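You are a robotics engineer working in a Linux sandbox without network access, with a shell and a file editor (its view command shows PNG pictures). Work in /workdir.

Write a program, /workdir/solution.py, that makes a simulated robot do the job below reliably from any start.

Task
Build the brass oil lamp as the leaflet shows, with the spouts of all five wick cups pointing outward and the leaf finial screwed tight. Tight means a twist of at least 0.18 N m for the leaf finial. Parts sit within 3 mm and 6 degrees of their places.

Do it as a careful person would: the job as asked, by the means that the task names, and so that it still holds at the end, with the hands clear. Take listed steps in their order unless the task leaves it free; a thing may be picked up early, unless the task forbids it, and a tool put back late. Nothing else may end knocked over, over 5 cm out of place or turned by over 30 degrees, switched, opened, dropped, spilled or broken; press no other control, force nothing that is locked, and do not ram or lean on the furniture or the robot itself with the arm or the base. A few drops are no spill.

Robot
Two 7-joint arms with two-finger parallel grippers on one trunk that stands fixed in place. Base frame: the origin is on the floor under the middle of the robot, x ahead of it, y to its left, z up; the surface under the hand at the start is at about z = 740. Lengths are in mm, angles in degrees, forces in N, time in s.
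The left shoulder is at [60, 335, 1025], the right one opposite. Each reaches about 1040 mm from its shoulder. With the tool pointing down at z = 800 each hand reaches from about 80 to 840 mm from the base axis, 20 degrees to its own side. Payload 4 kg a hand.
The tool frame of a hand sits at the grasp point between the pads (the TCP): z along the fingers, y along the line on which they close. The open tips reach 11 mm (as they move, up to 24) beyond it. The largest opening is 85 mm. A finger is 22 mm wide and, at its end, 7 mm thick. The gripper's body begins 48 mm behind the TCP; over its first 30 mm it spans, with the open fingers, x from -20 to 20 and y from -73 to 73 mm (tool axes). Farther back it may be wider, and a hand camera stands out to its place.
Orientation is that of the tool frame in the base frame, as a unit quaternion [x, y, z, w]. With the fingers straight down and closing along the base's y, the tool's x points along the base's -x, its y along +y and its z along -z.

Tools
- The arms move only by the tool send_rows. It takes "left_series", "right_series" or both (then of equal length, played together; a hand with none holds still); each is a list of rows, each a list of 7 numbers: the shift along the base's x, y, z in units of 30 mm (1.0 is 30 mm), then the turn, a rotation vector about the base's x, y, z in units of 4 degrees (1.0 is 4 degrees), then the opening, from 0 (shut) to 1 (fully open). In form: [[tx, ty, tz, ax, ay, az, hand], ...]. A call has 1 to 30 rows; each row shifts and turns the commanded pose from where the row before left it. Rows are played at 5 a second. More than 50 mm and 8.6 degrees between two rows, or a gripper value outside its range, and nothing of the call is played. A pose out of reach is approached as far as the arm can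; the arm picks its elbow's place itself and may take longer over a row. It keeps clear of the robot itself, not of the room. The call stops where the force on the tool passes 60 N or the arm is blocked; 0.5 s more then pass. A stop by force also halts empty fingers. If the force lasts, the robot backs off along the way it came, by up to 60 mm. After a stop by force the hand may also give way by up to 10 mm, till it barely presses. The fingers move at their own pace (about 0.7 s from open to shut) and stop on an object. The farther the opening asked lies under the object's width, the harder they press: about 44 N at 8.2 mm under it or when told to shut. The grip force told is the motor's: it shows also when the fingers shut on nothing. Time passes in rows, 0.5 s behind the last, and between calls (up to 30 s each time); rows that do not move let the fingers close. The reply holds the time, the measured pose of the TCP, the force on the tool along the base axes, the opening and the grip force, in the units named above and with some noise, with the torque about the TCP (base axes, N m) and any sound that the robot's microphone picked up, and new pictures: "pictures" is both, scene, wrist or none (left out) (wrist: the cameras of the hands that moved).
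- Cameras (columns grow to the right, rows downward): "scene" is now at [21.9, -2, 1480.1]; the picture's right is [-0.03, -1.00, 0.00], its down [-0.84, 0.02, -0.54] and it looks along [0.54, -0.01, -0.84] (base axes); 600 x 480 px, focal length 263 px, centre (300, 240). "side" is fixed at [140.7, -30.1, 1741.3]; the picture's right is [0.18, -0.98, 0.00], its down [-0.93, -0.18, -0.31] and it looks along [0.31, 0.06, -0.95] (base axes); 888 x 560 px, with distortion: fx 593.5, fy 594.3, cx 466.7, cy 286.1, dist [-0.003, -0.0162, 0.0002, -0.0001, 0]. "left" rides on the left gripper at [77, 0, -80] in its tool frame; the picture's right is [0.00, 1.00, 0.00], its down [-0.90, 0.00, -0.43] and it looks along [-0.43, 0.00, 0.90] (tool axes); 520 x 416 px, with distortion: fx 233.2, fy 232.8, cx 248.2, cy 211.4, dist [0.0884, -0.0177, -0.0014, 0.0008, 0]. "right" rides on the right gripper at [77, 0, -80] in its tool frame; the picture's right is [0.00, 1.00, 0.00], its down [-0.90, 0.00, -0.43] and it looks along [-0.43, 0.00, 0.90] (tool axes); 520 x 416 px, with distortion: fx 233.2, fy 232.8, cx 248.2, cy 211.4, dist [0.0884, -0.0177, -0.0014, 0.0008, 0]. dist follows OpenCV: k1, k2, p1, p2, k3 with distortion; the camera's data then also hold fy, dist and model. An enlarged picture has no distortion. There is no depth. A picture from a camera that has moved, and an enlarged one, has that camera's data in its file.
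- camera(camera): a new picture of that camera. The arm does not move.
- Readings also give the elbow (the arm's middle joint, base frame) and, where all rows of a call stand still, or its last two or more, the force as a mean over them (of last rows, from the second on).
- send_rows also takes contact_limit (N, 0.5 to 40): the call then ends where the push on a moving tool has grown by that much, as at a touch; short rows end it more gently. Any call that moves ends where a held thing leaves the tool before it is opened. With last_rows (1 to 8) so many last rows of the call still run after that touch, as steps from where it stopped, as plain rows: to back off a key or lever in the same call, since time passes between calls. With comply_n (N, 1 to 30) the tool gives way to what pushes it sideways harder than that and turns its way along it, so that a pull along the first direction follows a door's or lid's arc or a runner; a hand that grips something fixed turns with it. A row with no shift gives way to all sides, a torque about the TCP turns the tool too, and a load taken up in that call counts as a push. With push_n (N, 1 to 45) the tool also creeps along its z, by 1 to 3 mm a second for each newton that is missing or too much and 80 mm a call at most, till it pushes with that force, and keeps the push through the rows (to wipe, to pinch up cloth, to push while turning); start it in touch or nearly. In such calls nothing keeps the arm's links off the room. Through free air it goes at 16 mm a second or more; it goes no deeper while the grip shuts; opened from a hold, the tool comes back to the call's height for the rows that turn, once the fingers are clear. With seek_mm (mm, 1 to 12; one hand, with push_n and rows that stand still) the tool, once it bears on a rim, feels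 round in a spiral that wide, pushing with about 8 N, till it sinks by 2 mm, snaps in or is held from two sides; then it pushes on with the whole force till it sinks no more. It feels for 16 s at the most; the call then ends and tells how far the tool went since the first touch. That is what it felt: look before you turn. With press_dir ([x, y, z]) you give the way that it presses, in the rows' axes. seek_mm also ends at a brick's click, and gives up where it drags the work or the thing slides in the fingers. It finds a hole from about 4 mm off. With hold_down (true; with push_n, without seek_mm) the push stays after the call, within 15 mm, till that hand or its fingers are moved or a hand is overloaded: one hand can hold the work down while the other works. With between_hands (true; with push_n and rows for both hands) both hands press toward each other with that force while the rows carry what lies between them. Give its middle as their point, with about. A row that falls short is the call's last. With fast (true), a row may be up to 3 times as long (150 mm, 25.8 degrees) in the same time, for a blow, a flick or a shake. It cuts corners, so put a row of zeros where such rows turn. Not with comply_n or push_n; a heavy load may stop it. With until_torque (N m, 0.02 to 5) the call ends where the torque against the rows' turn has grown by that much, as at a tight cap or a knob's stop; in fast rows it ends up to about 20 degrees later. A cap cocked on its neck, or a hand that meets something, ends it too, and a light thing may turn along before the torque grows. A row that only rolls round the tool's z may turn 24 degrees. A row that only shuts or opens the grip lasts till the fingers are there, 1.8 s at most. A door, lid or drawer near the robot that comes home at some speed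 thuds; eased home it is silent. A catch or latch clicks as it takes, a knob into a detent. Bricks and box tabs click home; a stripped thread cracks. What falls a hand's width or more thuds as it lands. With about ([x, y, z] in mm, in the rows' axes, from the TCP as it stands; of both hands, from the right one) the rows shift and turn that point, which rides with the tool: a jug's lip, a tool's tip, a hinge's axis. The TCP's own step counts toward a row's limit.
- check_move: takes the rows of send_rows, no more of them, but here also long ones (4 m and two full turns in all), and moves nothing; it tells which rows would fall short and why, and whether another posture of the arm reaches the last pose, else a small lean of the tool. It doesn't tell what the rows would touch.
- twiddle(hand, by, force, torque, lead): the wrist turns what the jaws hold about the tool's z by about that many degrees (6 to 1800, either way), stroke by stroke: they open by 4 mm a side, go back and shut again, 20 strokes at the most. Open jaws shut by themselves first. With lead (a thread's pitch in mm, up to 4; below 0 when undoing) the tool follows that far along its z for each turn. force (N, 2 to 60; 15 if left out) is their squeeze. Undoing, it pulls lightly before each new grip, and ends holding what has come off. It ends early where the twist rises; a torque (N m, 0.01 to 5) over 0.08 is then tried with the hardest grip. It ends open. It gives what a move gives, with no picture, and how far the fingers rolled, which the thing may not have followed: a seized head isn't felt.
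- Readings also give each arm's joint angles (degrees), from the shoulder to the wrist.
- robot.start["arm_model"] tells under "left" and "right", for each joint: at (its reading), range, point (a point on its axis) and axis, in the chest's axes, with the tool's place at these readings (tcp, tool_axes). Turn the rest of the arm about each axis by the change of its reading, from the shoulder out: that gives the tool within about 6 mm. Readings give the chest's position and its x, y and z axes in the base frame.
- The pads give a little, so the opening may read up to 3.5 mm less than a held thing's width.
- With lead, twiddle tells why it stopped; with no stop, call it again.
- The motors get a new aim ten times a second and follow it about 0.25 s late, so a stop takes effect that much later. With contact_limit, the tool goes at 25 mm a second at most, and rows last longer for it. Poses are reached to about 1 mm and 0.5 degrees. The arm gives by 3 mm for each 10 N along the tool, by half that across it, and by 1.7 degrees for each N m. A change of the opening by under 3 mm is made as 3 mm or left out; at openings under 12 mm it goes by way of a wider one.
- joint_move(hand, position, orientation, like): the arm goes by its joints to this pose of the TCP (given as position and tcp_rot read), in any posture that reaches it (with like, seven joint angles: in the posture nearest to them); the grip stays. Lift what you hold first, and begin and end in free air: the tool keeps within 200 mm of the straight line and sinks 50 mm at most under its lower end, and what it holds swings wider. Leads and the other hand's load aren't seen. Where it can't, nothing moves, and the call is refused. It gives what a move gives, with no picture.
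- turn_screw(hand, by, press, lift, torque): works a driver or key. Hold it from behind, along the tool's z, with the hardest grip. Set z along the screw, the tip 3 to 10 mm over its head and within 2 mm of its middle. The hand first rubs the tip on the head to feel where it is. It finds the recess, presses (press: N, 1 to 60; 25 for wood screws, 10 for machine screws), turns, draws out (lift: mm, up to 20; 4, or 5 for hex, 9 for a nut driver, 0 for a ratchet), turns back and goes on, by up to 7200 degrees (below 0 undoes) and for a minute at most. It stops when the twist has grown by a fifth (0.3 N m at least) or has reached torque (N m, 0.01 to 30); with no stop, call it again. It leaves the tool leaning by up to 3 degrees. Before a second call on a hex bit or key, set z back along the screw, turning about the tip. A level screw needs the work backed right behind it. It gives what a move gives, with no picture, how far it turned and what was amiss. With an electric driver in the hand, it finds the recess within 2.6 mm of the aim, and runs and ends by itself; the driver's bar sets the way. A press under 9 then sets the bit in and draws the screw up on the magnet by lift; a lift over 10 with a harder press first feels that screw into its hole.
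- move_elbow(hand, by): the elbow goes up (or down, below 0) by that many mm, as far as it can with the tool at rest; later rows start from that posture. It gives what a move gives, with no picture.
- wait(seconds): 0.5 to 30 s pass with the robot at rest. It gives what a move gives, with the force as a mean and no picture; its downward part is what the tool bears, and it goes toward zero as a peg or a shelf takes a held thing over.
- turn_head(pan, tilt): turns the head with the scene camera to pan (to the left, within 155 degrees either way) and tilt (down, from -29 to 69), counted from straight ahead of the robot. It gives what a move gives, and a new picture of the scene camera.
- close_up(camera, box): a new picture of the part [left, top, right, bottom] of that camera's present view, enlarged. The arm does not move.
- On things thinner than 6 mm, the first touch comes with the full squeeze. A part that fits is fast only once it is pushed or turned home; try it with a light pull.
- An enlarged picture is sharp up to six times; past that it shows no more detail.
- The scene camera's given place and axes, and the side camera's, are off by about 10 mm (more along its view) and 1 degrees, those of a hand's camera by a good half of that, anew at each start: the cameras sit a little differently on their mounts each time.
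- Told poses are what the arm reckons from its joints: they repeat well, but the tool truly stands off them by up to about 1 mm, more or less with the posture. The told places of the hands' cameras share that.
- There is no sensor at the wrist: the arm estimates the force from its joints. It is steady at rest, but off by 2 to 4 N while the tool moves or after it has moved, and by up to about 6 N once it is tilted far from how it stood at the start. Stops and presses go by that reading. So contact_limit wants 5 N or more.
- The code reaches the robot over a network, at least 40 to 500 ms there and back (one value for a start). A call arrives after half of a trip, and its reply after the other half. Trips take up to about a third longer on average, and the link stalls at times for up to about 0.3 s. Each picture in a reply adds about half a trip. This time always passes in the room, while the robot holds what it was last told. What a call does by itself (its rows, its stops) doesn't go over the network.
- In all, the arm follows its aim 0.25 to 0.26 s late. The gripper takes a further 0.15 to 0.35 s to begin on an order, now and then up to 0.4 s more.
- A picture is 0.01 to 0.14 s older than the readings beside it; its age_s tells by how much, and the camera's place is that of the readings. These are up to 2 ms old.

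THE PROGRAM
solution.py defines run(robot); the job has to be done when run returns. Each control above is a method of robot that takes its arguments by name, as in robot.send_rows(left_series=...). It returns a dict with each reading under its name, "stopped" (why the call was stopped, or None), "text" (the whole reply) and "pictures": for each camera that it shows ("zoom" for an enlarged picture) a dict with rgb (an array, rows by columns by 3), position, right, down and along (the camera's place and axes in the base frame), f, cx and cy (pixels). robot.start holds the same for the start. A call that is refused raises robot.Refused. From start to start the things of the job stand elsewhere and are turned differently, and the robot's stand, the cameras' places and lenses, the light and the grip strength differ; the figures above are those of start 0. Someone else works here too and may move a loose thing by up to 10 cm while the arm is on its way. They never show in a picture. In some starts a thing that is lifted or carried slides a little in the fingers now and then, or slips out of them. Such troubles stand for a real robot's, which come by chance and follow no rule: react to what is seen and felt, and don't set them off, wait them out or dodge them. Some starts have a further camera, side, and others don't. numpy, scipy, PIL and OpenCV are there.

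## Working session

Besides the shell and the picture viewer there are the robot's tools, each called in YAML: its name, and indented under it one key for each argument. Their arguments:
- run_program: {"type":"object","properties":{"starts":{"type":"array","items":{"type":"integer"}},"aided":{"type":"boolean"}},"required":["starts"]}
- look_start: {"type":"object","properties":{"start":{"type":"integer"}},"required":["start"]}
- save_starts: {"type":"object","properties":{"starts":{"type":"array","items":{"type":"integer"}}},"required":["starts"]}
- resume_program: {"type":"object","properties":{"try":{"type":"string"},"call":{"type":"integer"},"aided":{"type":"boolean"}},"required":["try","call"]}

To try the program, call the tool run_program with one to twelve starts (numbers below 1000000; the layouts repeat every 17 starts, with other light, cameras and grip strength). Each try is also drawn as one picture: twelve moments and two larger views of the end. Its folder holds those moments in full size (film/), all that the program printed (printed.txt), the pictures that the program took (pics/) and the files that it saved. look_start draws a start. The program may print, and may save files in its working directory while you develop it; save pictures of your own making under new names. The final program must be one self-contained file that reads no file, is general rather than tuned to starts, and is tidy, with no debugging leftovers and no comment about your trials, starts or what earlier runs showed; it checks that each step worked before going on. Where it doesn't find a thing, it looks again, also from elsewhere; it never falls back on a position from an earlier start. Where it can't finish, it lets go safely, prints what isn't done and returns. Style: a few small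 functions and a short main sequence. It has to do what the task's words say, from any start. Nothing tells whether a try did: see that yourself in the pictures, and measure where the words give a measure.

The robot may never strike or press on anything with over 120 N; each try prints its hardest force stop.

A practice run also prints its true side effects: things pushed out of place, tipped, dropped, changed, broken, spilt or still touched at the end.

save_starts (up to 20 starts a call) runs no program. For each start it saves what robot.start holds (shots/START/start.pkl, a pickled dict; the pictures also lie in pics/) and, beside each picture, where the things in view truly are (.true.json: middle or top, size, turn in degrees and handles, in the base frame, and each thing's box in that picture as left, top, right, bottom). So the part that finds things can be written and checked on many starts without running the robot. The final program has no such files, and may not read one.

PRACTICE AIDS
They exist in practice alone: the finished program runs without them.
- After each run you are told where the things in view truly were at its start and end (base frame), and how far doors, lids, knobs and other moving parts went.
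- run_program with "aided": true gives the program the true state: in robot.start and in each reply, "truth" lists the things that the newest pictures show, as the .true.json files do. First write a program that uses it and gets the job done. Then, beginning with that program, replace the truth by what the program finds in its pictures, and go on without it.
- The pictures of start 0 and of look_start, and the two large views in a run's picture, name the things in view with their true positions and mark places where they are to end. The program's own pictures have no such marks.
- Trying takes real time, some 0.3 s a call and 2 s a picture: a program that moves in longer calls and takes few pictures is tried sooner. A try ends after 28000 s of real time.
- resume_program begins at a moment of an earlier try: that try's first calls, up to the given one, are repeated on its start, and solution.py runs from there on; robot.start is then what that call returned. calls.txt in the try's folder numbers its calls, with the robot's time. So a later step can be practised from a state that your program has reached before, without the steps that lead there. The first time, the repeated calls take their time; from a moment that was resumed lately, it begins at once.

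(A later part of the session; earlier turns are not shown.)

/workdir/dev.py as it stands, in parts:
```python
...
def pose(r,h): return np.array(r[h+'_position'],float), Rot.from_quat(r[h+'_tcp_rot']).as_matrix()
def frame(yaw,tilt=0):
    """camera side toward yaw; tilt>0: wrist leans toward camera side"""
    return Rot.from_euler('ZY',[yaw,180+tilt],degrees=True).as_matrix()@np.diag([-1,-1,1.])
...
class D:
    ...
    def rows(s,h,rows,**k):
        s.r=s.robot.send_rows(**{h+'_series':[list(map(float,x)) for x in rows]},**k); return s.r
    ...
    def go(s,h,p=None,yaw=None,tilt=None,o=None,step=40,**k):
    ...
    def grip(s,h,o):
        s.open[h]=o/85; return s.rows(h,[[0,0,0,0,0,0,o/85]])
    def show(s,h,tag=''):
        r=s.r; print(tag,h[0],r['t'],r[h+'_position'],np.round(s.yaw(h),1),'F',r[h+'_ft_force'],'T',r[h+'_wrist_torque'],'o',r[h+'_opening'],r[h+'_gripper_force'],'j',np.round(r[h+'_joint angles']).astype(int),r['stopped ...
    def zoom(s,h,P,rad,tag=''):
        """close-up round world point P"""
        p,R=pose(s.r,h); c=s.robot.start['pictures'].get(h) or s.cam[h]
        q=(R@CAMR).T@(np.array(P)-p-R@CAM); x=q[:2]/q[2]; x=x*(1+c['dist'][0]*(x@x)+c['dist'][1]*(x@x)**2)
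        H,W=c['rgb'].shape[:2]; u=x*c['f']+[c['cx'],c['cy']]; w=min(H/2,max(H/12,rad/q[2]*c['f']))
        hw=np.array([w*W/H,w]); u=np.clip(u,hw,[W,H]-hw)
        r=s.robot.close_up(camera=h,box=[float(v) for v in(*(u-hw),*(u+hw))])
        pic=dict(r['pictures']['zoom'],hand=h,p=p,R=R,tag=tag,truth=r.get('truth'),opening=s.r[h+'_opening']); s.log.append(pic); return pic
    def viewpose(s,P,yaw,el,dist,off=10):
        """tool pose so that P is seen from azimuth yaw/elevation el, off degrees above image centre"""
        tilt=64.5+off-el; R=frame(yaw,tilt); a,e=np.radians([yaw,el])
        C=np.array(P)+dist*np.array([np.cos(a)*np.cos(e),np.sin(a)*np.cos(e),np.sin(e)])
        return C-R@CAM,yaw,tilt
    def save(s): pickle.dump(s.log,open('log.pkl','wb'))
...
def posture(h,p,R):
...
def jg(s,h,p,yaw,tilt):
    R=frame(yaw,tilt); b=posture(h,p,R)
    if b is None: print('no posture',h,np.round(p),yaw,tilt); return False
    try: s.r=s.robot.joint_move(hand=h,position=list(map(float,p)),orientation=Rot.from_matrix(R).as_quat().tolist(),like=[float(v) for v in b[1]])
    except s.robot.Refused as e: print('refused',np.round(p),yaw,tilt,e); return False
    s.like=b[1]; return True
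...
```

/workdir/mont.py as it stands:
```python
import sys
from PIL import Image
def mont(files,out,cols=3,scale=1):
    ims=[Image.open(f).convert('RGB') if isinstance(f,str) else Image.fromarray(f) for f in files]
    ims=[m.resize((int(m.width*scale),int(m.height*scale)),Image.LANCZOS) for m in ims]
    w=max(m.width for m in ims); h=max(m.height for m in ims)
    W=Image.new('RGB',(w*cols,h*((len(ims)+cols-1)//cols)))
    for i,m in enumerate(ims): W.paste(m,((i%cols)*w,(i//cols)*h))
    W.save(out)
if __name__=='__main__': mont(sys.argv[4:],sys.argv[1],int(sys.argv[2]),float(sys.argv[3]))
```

View /workdir/pics/m.png

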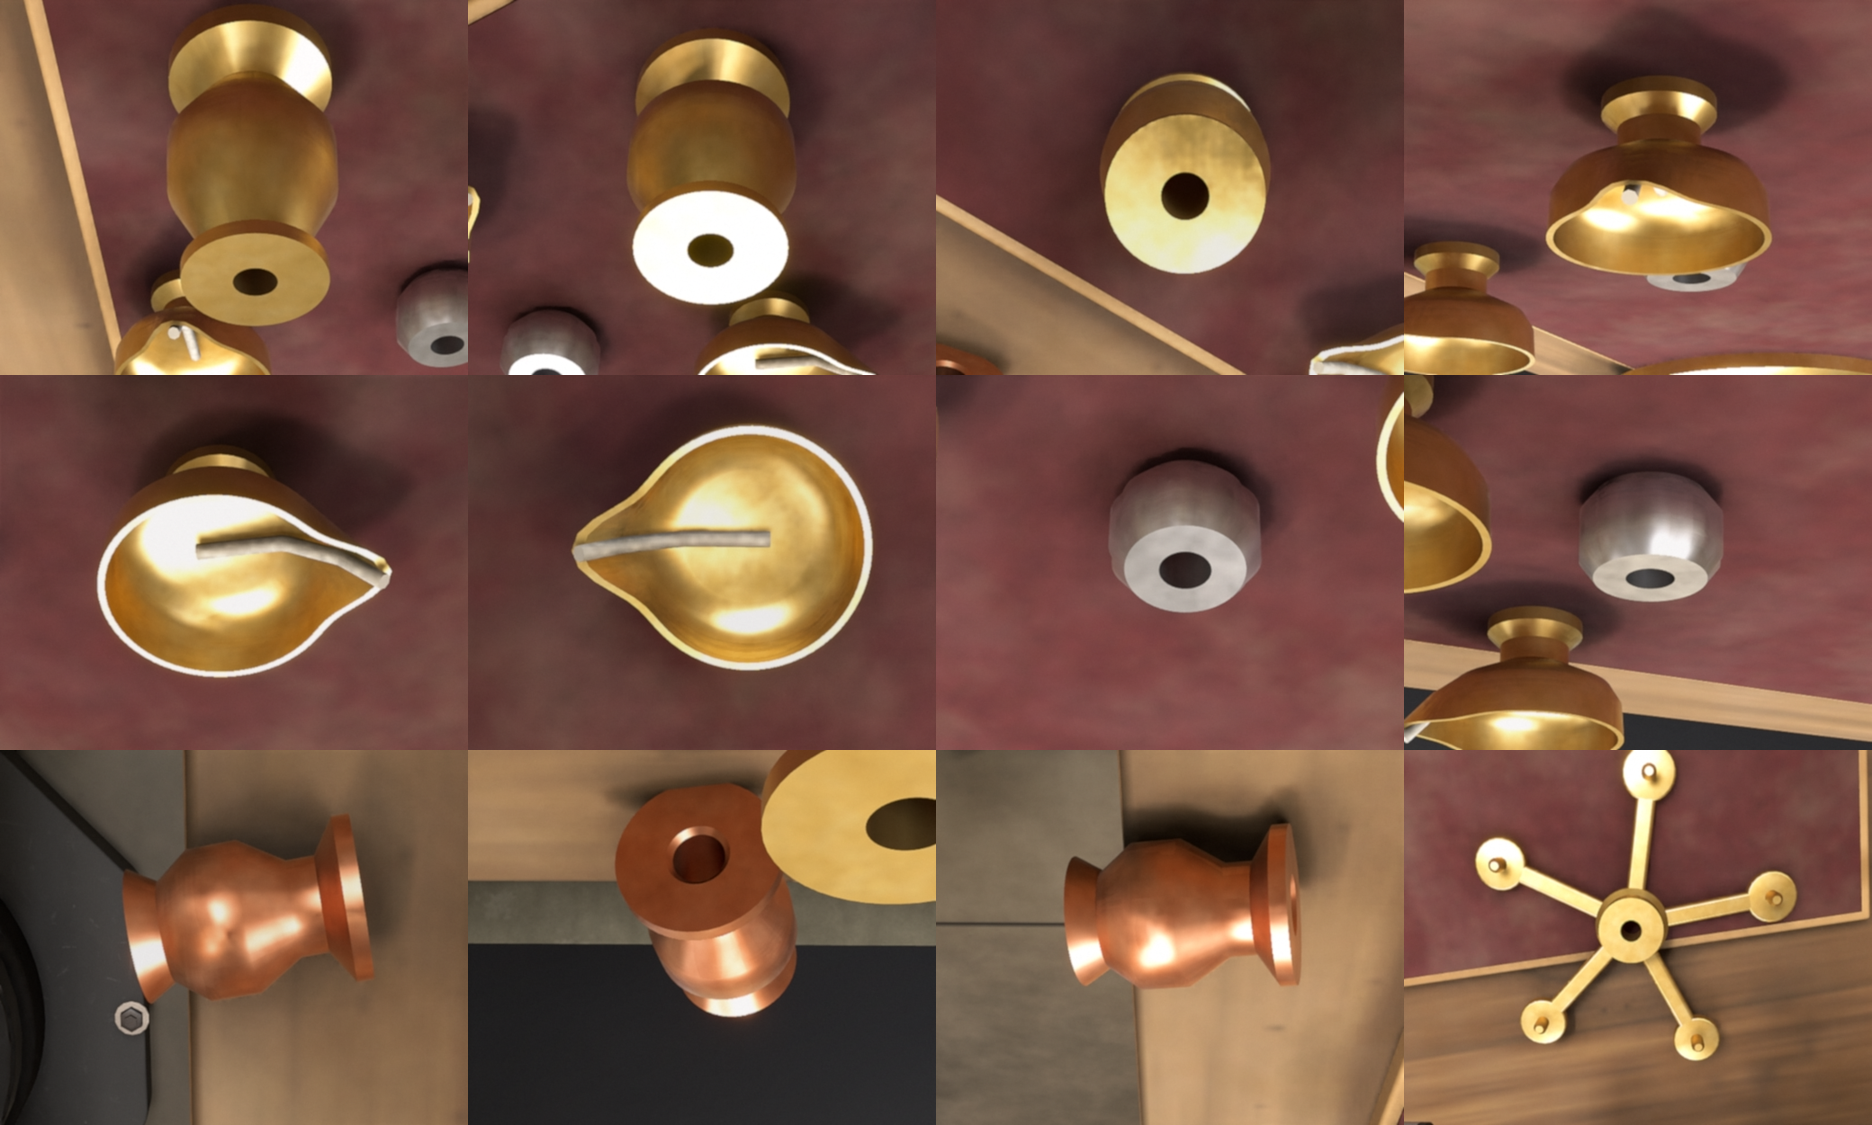

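```bash
cd /workdir; cat >> dev.py <<'E'
def jhop(s,h,p,yaw,tilt,z=1030):
    p=np.array(p,float); p0=pose(s.r,h)[0]
    if posture(h,p,frame(yaw,tilt)) is None: print('unreachable',p.round(),yaw,tilt); return False
    if p0[2]<z-3: s.go(h,[p0[0],p0[1],z])
    for dz in (0,-40,-80):
        if posture(h,[p[0],p[1],max(z+dz,p[2])],frame(yaw,tilt)) is not None: break
    if not s.jg(h,[p[0],p[1],max(z+dz,p[2])],yaw,tilt): return False
    if s.r['stopped']: s.show(h)
    s.go(h,p,yaw,tilt); return True
D.jhop=jhop
E
cat > solution.py <<'E'
import sys,os,time; sys.path.insert(0,'/workdir')
from dev import *
def run(robot):
    d=D(robot)
    d.jg('right',[300,-420,1150],-90,0)
    def views(h,name,P,rad,vs):
        for yaw,el,dist in vs:
            p,y,t=d.viewpose(P,yaw,el,dist)
            if not d.jhop(h,p,y,t,z=1030): continue
            d.rows(h,[[0,0,0,0,0,0,1]])
            d.zoom(h,P,rad,name)
            d.zoom(h,P,1000,'wide')
            d.zoom(h,P,100,'mid')
        d.save()
    h='left'
    views(h,'tall',[403,192,775],38,[(-30,25,260),(-110,50,230),(30,78,220)])
    views(h,'cup',[476,174,765],33,[(-150,28,260),(0,45,220),(-20,85,220)])
    views(h,'bead',[451,112,758],22,[(100,45,220),(0,30,230)])
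    views(h,'short',[307,211,753],30,[(90,80,220),(-80,60,230)])
    views(h,'bracket',[646,231,760],80,[(170,80,250),(-130,25,260),(-100,50,250)])
    views(h,'peg',[646,231,760],30,[(-150,22,240)])
    views(h,'foot',[382,-72,840],130,[(90,35,330)])
    d.jhop(h,[280,335,1150],-90,0)
    h='right'
    views(h,'finial',[501,-233,759],36,[(-90,80,220),(-140,30,220),(-60,30,220),(30,45,220)])
    views(h,'saucer',[625,-230,763],50,[(-160,80,230),(-120,20,230),(-90,50,230)])
    views(h,'foot',[382,-72,790],75,[(-80,18,300),(-20,55,330)])
    views(h,'tip',[382,-72,935],22,[(-90,10,200),(0,45,200)])
    # hold parts up for the left camera
    def showit(name,P,yaw,zt,o):
        d.jhop(h,[P[0],P[1],860],yaw,0); d.go(h,[P[0],P[1],zt],yaw,0,o=o); d.grip(h,0); d.show(h,name)
        d.go(h,[P[0],P[1],900]); d.zoom(h,[P[0],P[1],885],45,name+'_held')
        for y,t in((yaw,0),(-90,45),(-90,-60),(180,0),(0,0)):
            d.jg(h,[450,-100,1080],y,t); p,R=pose(d.r,h)
            d.zoom('left',p+R[:,2]*20,42,name+'_shown')
            d.log[-1].update(hp=p,hR=R)
        d.jhop(h,[P[0],P[1],860],yaw,0); d.go(h,[P[0],P[1],zt+1],yaw,0); d.grip(h,o); d.go(h,[P[0],P[1],1000]); d.save()
    p,y,t=d.viewpose([450,-100,1060],100,0,240,off=0); print(p,y,t)
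    d.jg('left',p,y,t); d.show('left')
    showit('cup',[375,-243,0],146,792,65)
    showit('finial',[501,-233,0],28,776,60)
E
```

```text
(no output)
```

run_program:
  starts: [0]
  aided: true

```text
start 0: the program ran to its end; ended at 353 s after 206 calls; force stops 0; side effects: none; picture: runs/007_start0/film.png
truly, at the start (base frame, mm): oil lamp foot middle [382.0, -72.0, 847.0], turned 154.0 degrees; tall baluster middle [403.0, 192.0, 775.0], turned -131.0 degrees; five-armed bracket middle [646.0, 231.0, 760.0], turned -179.0 degrees; short baluster middle [307.0, 211.0, 753.0], turned -75.0 degrees; copper drip saucer middle [625.0, -230.0, 763.0], turned -6.0 degrees; fluted bead middle [451.0, 112.0, 758.0], turned 35.0 degrees; spouted wick cup middle [382.0, 121.0, 765.0], turned -176.0 degrees; spouted wick cup middle [523.0, -78.0, 765.0], turned -115.0 degrees; spouted wick cup middle [374.0, -314.0, 765.0], turned -102.0 degrees; spouted wick cup middle [375.0, -239.0, 765.0], turned 56.0 degrees; spouted wick cup middle [476.0, 174.0, 765.0], turned 160.0 degrees; leaf finial middle [501.0, -233.0, 759.0], turned 118.0 degrees; red felt board middle [503.0, -45.0, 745.0], turned -91.0 degrees; leaflet middle [851.0, -81.0, 873.0], turned -99.0 degrees
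truly, at the end (base frame, mm): oil lamp foot middle [382.0, -72.0, 847.0], turned 154.0 degrees; tall baluster middle [403.0, 192.0, 775.0], turned -131.0 degrees; five-armed bracket middle [646.0, 231.0, 760.0], turned -179.0 degrees; short baluster middle [307.0, 211.0, 753.0], turned -75.0 degrees; copper drip saucer middle [625.0, -230.0, 763.0], turned -6.0 degrees; fluted bead middle [451.0, 112.0, 758.0], turned 35.0 degrees; spouted wick cup middle [382.0, 121.0, 765.0], turned -176.0 degrees; spouted wick cup middle [523.0, -78.0, 765.0], turned -115.0 degrees; spouted wick cup middle [374.0, -314.0, 765.0], turned -102.0 degrees; spouted wick cup middle [373.0, -242.0, 765.0], turned 62.0 degrees; spouted wick cup middle [476.0, 174.0, 765.0], turned 160.0 degrees; leaf finial middle [500.0, -233.0, 758.0], turned 120.0 degrees; red felt board middle [503.0, -45.0, 745.0], turned -91.0 degrees; leaflet middle [851.0, -81.0, 873.0], turned -99.0 degrees
unreachable [511. 130. 891.] -30 49.5
off by 3.3 [ 525.  174. 1030.] -0.08157999793108317 29.545421630854936
unreachable [539. 112. 870.] 0 44.5
unreachable [ 440. -284.  866.] -140 44.5
off by 20.6 [ 544. -209. 1030.] 29.945882647509094 29.487090705569372
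[ 426.61934554   32.59828059 1095.05817915] 100 64.5
 l 263.4 [426.4, 33.0, 1095.0] [100.   64.6] F [-0.3, 0.4, 0.4] T [-0.06, 0.12, 0.43] o 85.1 0.1 j [  2  12  -2 120 -79  63 -54] None
cup r 277.7 [374.9, -243.0, 792.1] [1.463e+02 1.000e-01] F [-0.1, 2.0, 1.0] T [-0.31, -0.11, 0.01] o 41.6 43.7 j [ 14  29  -1 128   2  22 130] None
refused [ 450 -100 1080] -90 45 it found no way there; nothing moved
no posture right [ 450 -100 1080] -90 -60
finial r 326.7 [500.9, -233.5, 776.6] [28.2 -0.2] F [-0.2, 0.3, 1.5] T [-0.14, -0.15, 0.03] o 30.8 44.1 j [ 12  40   0 105  -1  34  17] None
no posture right [ 450 -100 1080] -90 -60
refused [ 450 -100 1080] 180 0 it found no way there; nothing moved
```

```bash
cd /workdir; python3 - <<'E'
import pickle,numpy as np
from mont import mont
L=pickle.load(open('runs/007_start0/log.pkl','rb'))
print([(i,p['tag'],p['hand'][0]) for i,p in enumerate(L) if p['tag'] not in('wide','mid')])
sel=[p['rgb'][::-1,::-1].copy() for p in L if p['tag'] in('bracket','peg','foot','finial','saucer','tip')]
print(len(sel)); mont(sel,'pics/m.png',4,0.9)
sel=[p['rgb'][::-1,::-1].copy() for p in L if p['tag'].endswith(('shown','held'))]
mont(sel,'pics/m2.png',4,0.8)
E
```

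```text
[(0, 'tall', 'l'), (3, 'tall', 'l'), (6, 'cup', 'l'), (9, 'cup', 'l'), (12, 'cup', 'l'), (15, 'bead', 'l'), (18, 'short', 'l'), (21, 'short', 'l'), (24, 'bracket', 'l'), (27, 'bracket', 'l'), (30, 'bracket', 'l'), (33, 'peg', 'l'), (36, 'foot', 'l'), (39, 'finial', 'r'), (42, 'finial', 'r'), (45, 'finial', 'r'), (48, 'saucer', 'r'), (51, 'saucer', 'r'), (54, 'saucer', 'r'), (57, 'foot', 'r'), (60, 'foot', 'r'), (63, 'tip', 'r'), (66, 'tip', 'r'), (69, 'cup_held', 'r'), (70, 'cup_shown', 'l'), (71, 'cup_shown', 'l'), (72, 'cup_shown', 'l'), (73, 'cup_shown', 'l'), (74, 'cup_shown', 'l'), (75, 'finial_held', 'r'), (76, 'finial_shown', 'l'), (77, 'finial_shown', 'l'), (78, 'finial_shown', 'l'), (79, 'finial_shown', 'l'), (80, 'finial_shown', 'l')]
15
```

View /workdir/pics/m.png

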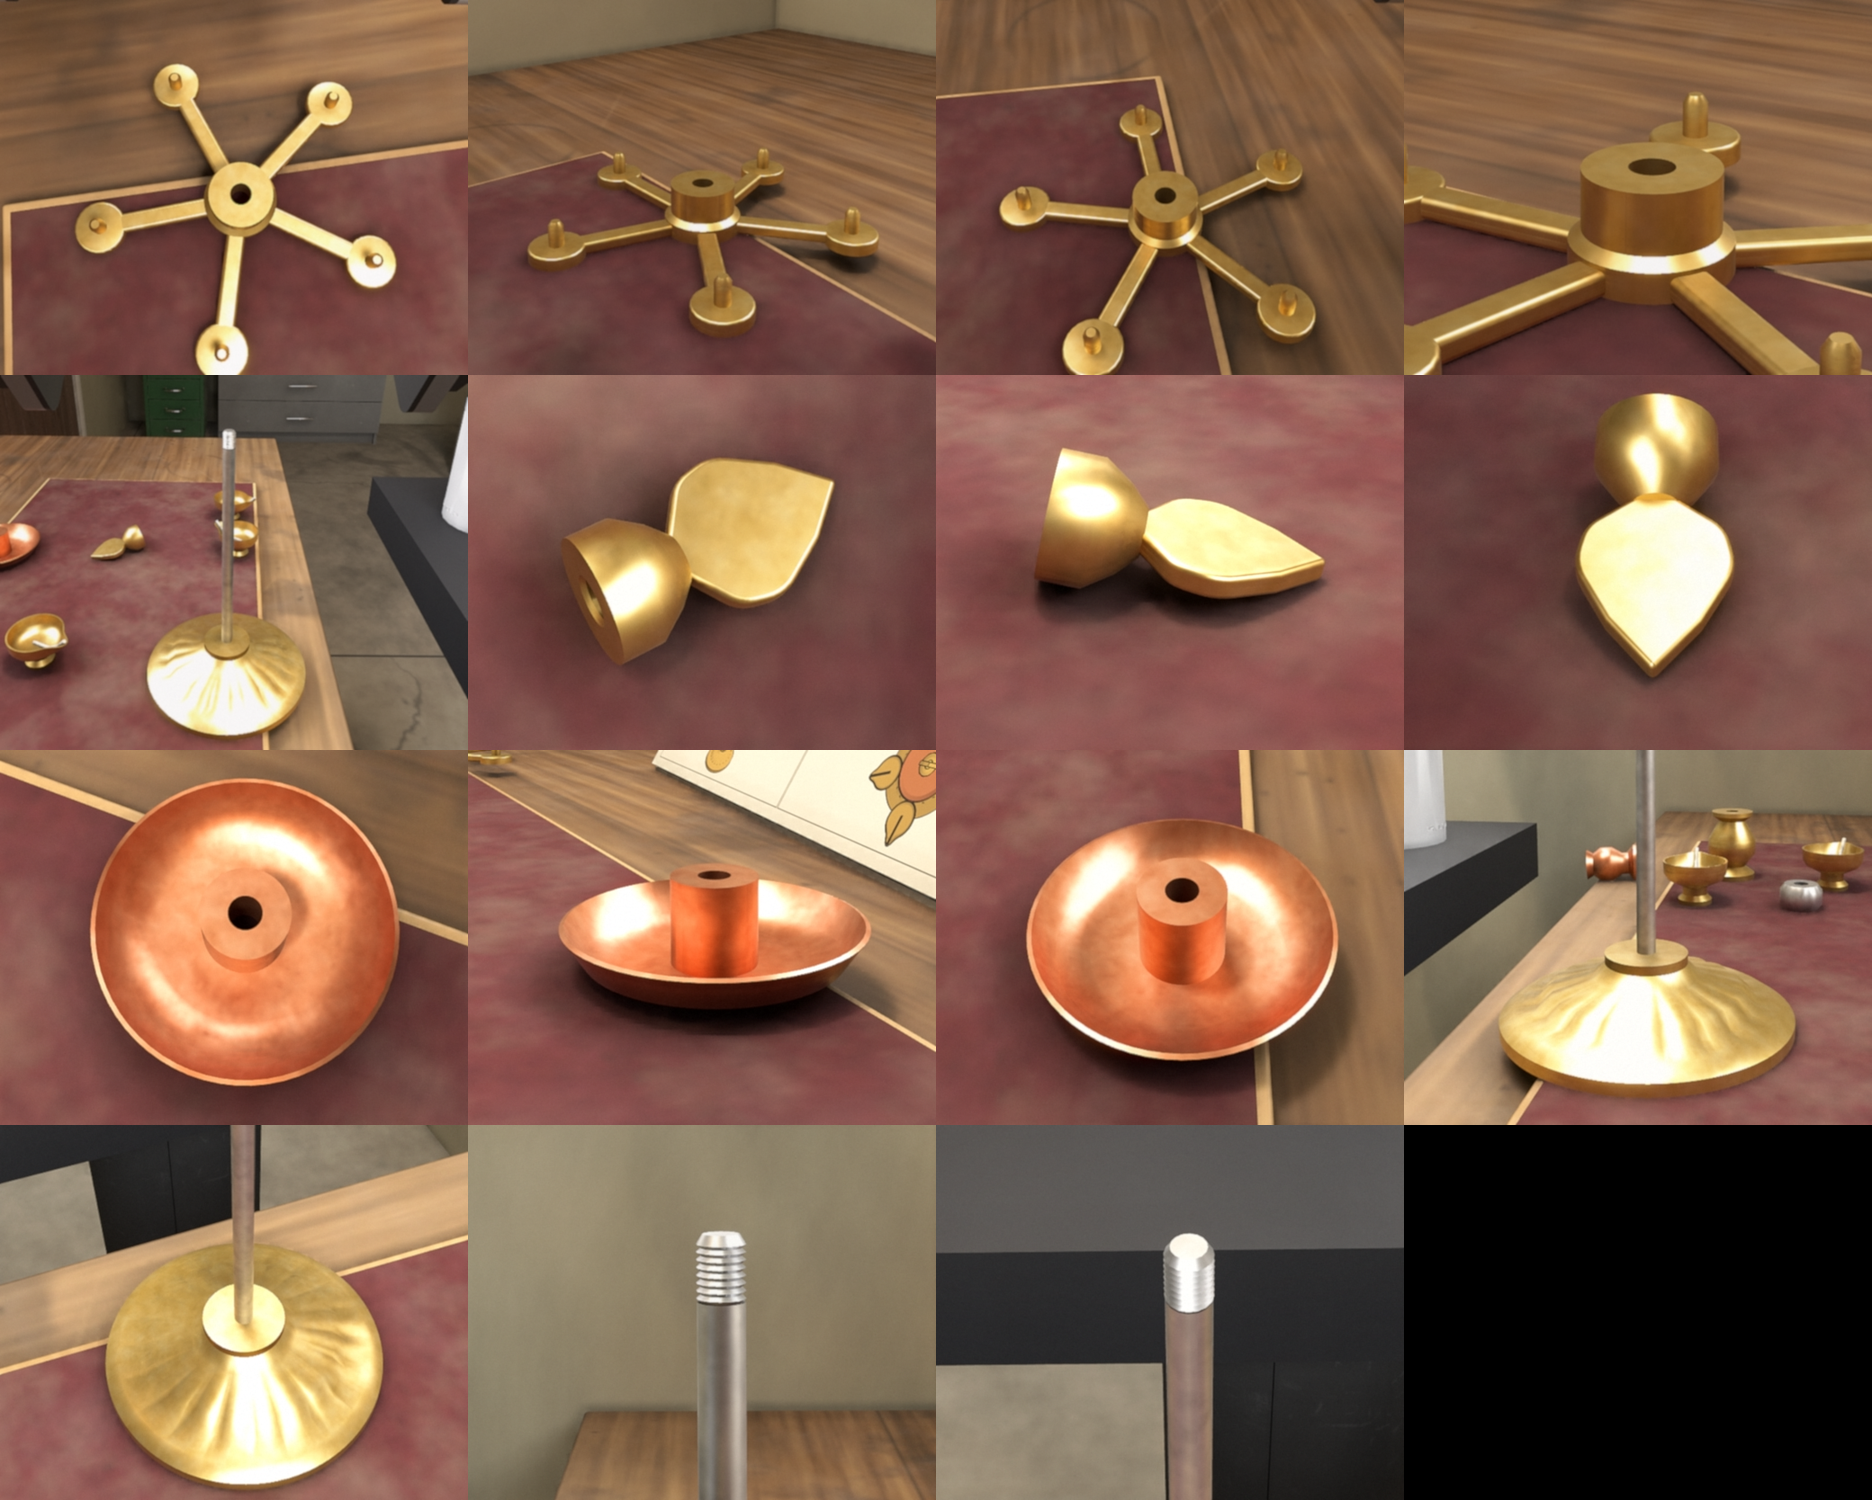

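View /workdir/pics/m2.png

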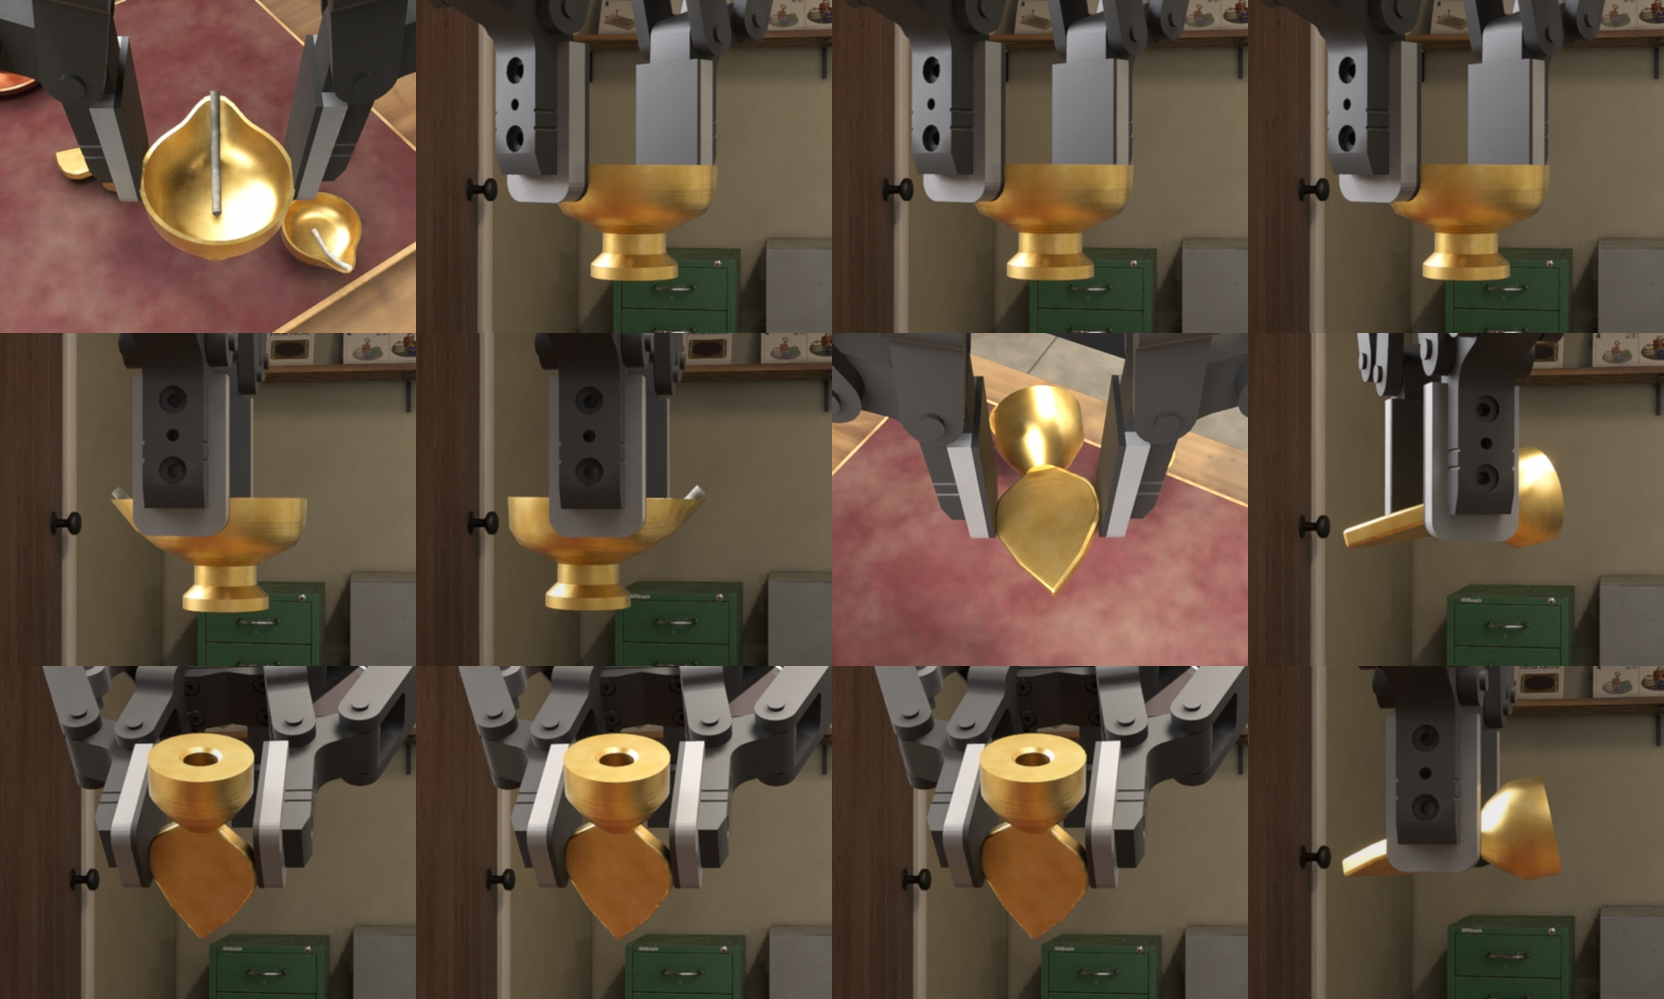

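```bash
cd /workdir; cat > ba.py <<'E'
import pickle,numpy as np,cv2
from dev import *
from scipy.optimize import least_squares
L=pickle.load(open('runs/007_start0/log.pkl','rb'))[:69]
def cam(p): return np.array(p['position']),np.array([p['right'],p['down'],p['along']]).T
# rectify to the plane, match by SIFT in rectified pictures
def rect(p,z=745,s=1.0):
    C,A=cam(p); K=np.array([[p['f'],0,p['cx']],[0,p['f'],p['cy']],[0,0,1]])
    M=K@A.T@np.array([[s,0,280-C[0]],[0,s,-650-C[1]],[0,0,z-C[2]]])
    g=cv2.cvtColor(p['rgb'],cv2.COLOR_RGB2GRAY)
    return cv2.warpPerspective(g,M,(int(600/s),int(1250/s)),flags=cv2.WARP_INVERSE_MAP|cv2.INTER_LINEAR),M
idx=[i for i,p in enumerate(L) if p['tag'] in('wide','mid')]
sift=cv2.SIFT_create(contrastThreshold=0.006); F={}
for i in idx:
    im,M=rect(L[i]); mask=cv2.erode((im>0).astype(np.uint8),np.ones((15,15)))
    k,d=sift.detectAndCompute(im,mask)
    if d is None: continue
    xy=np.array([q.pt for q in k]); uv=np.c_[xy,np.ones(len(xy))]@M.T; ok=uv[:,2]>0; uv=uv[:,:2]/uv[:,2:]
    F[i]=(xy[ok],uv[ok],d[ok])
pairs=[]
for a in F:
    for b in F:
        if b//3<=a//3: continue
        m=cv2.BFMatcher().knnMatch(F[a][2],F[b][2],k=2)
        m=[(x.queryIdx,x.trainIdx) for x,y in (q for q in m if len(q)==2) if x.distance<.7*y.distance and np.linalg.norm(F[a][0][x.queryIdx]-F[b][0][x.trainIdx])<25]
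        if len(m)>=8: m=np.array(m); pairs.append((a,b,F[a][1][m[:,0]],F[b][1][m[:,1]]))
print(len(pairs),sum(len(p[2]) for p in pairs))
def corrected(p,x):
    C,A=cam(p); return C+A@x[:3],A@Rot.from_rotvec(x[3:6],degrees=True).as_matrix()
def ray(p,uv,x,dx):
    C,A=corrected(p,x); d=np.c_[(uv-[p['cx'],p['cy']])/p['f'],np.ones(len(uv))]@A.T
    return C+dx,d/np.linalg.norm(d,axis=1)[:,None]
def res(x,free):
    out=[];Z=[]
    for a,b,ua,ub in pairs:
        r=[ray(L[i],u,x[:6] if L[i]['hand']=='left' else x[6:12],x[12+i//3*3:15+i//3*3] if free else 0) for i,u in((a,ua),(b,ub))]
        P=[[C+d*((z-C[2])/d[:,2])[:,None] for C,d in r] for z in(740,750)]
        e=[(q[0]-q[1])[:,:2] for q in P]; on=(np.abs(P[1][0][:,0]-503)<146)&(np.abs(P[1][0][:,1]+45)<376)
        out.append(np.where(on[:,None],e[1],e[0]).ravel())
    if free: out.append(x[12:]*2)
    return np.concatenate(out)
x=np.zeros(12)
for fs in(3,1,.4): x=least_squares(res,x,args=(0,),loss='cauchy',f_scale=fs).x
print(x.round(2),np.median(np.abs(res(x,0))))
x2=least_squares(res,np.r_[x,np.zeros(69)],args=(1,),loss='cauchy',f_scale=.4,max_nfev=15).x
print(x2[:12].round(2),np.median(np.abs(res(x2,1)))); print(x2[12:].reshape(-1,3).round(1).tolist())
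pickle.dump(x2,open('cal0.pkl','wb'))
for i in (1,4,7,10): print(L[i]['R'].T@(cam(L[i])[0]-L[i]['p']), Rot.from_matrix(CAMR.T@L[i]['R'].T@cam(L[i])[1]).as_rotvec(degrees=True))
E
time python3 ba.py
```

```text
372 12846
[ 0.65  4.85 -7.25 -0.22 -0.68 -0.32  1.48 -2.35 -6.04  0.24  0.43  0.33] 0.4461512301750048
[ 1.31 -1.89  8.61 -0.2  -0.68 -0.31 -0.46 -3.67 26.89  0.25  0.4   0.29] 0.35934350127666903
[[5.6, -0.0, -0.5], [0.1, -4.5, -2.1], [3.1, -0.1, 0.3], [-5.2, -1.1, 0.9], [-5.2, 0.0, -1.7], [0.0, -0.6, 1.2], [9.9, -8.6, -0.1], [10.9, -0.4, -0.1], [-11.3, -7.6, -3.5], [-11.2, -2.7, 0.4], [-13.5, -1.9, -0.8], [-11.7, -4.9, 1.6], [4.8, 7.1, -9.9], [-5.7, 22.9, 13.4], [2.0, 15.6, 3.0], [8.6, 34.6, 6.7], [-20.1, 29.0, 12.4], [-22.8, 17.5, -0.0], [-15.6, 17.2, 7.4], [5.3, 7.1, -4.2], [11.2, 12.7, -0.2], [3.6, -0.3, -15.6], [20.1, 14.6, -5.9]]
[ 77.21915152  -0.37845049 -79.99249598] [0.00214014 0.02770016 0.03092206]
[ 76.58990034   0.12957607 -80.04879997] [-0.0082052  -0.01149167 -0.05740682]
[ 76.92932238  -0.10538093 -80.262932  ] [ 0.02609929 -0.00171926  0.0245386 ]
[ 77.10742994   0.32568342 -80.14329778] [-0.02339307 -0.02975376 -0.07177238]
real	0m52.522s
user	0m59.954s
sys	0m1.559s
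```

```bash
cd /workdir; cat > rectv.py <<'E'
import pickle,numpy as np,cv2,json
from dev import *
from mont import mont
from PIL import Image
L=pickle.load(open('runs/007_start0/log.pkl','rb'))
X={'left':np.array([0.65,4.85,-7.25,-0.22,-0.68,-0.32]),'right':np.array([1.48,-2.35,-6.04,0.24,0.43,0.33])}
def old(n):
    p=json.load(open(f'runs/005_start0/pics/{n:03d}_zoom.json')); p['rgb']=np.array(Image.open(f'runs/005_start0/pics/{n:03d}_zoom.png').convert('RGB')); p['hand']='left'; return p
def cam(p):
    C,A=np.array(p['position']),np.array([p['right'],p['down'],p['along']]).T; x=X[p['hand']]
    return C+A@x[:3],A@Rot.from_rotvec(x[3:6],degrees=True).as_matrix()
def side(p,O,ax,w,z0,z1,s=10,u=None):
    C,A=cam(p); O=np.array(O,float); ax=np.array(ax,float)
    if u is None: u=np.cross(ax,C-O); u/=np.linalg.norm(u)
    K=np.array([[p['f'],0,p['cx']-.5],[0,p['f'],p['cy']-.5],[0,0,1]])
    M=K@A.T@np.c_[u/s,-ax/s,O-u*w+ax*z1-C]
    im=cv2.warpPerspective(p['rgb'],M,(int(2*w*s),int((z1-z0)*s)),flags=cv2.WARP_INVERSE_MAP|cv2.INTER_CUBIC); g=im.copy()
    st=5 if s>6 else 10
    for x in range(-100,101,st): cv2.line(g,(int((x+w)*s),0),(int((x+w)*s),2000),(0,255,255),1)
    for z in range(-100,201,st):
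        cv2.line(g,(0,int((z1-z)*s)),(2000,int((z1-z)*s)),(0,255,255),1); cv2.putText(im,str(z),(2,int((z1-z)*s)-2),0,.45,(255,255,255),1)
    return cv2.addWeighted(im,.75,g,.25,0)
if __name__=='__main__':
    Z=[0,0,1]
    a=np.array([np.cos(np.radians(-165)),np.sin(np.radians(-165)),0])
    f=np.array([np.cos(np.radians(28))*.974,np.sin(np.radians(28))*.974,-.225])
    p=L[73]
    ims=[side(old(9),[403,192,750],Z,30,-5,58),side(L[18],np.array([307,211,753])-20*a,a,30,-5,58),side(L[39],np.array([501,-233,759])-28*f,f,30,-5,58),
      side(p,p['hp']+p['hR'][:,2]*42,Z,30,-5,58),side(old(59),[451,112,750],Z,30,-5,58),side(L[33],[646,231,750],Z,30,-15,48),
      side(L[51],[625,-230,750],Z,50,-15,48,6),side(L[57],[382,-72,750],Z,65,-20,45,4.6),side(L[63],[382,-72,930],Z,15,-5,20,20)]
    mont(ims,'pics/m.png',3,1)
E
python3 rectv.py
```

```text
(no output)
```

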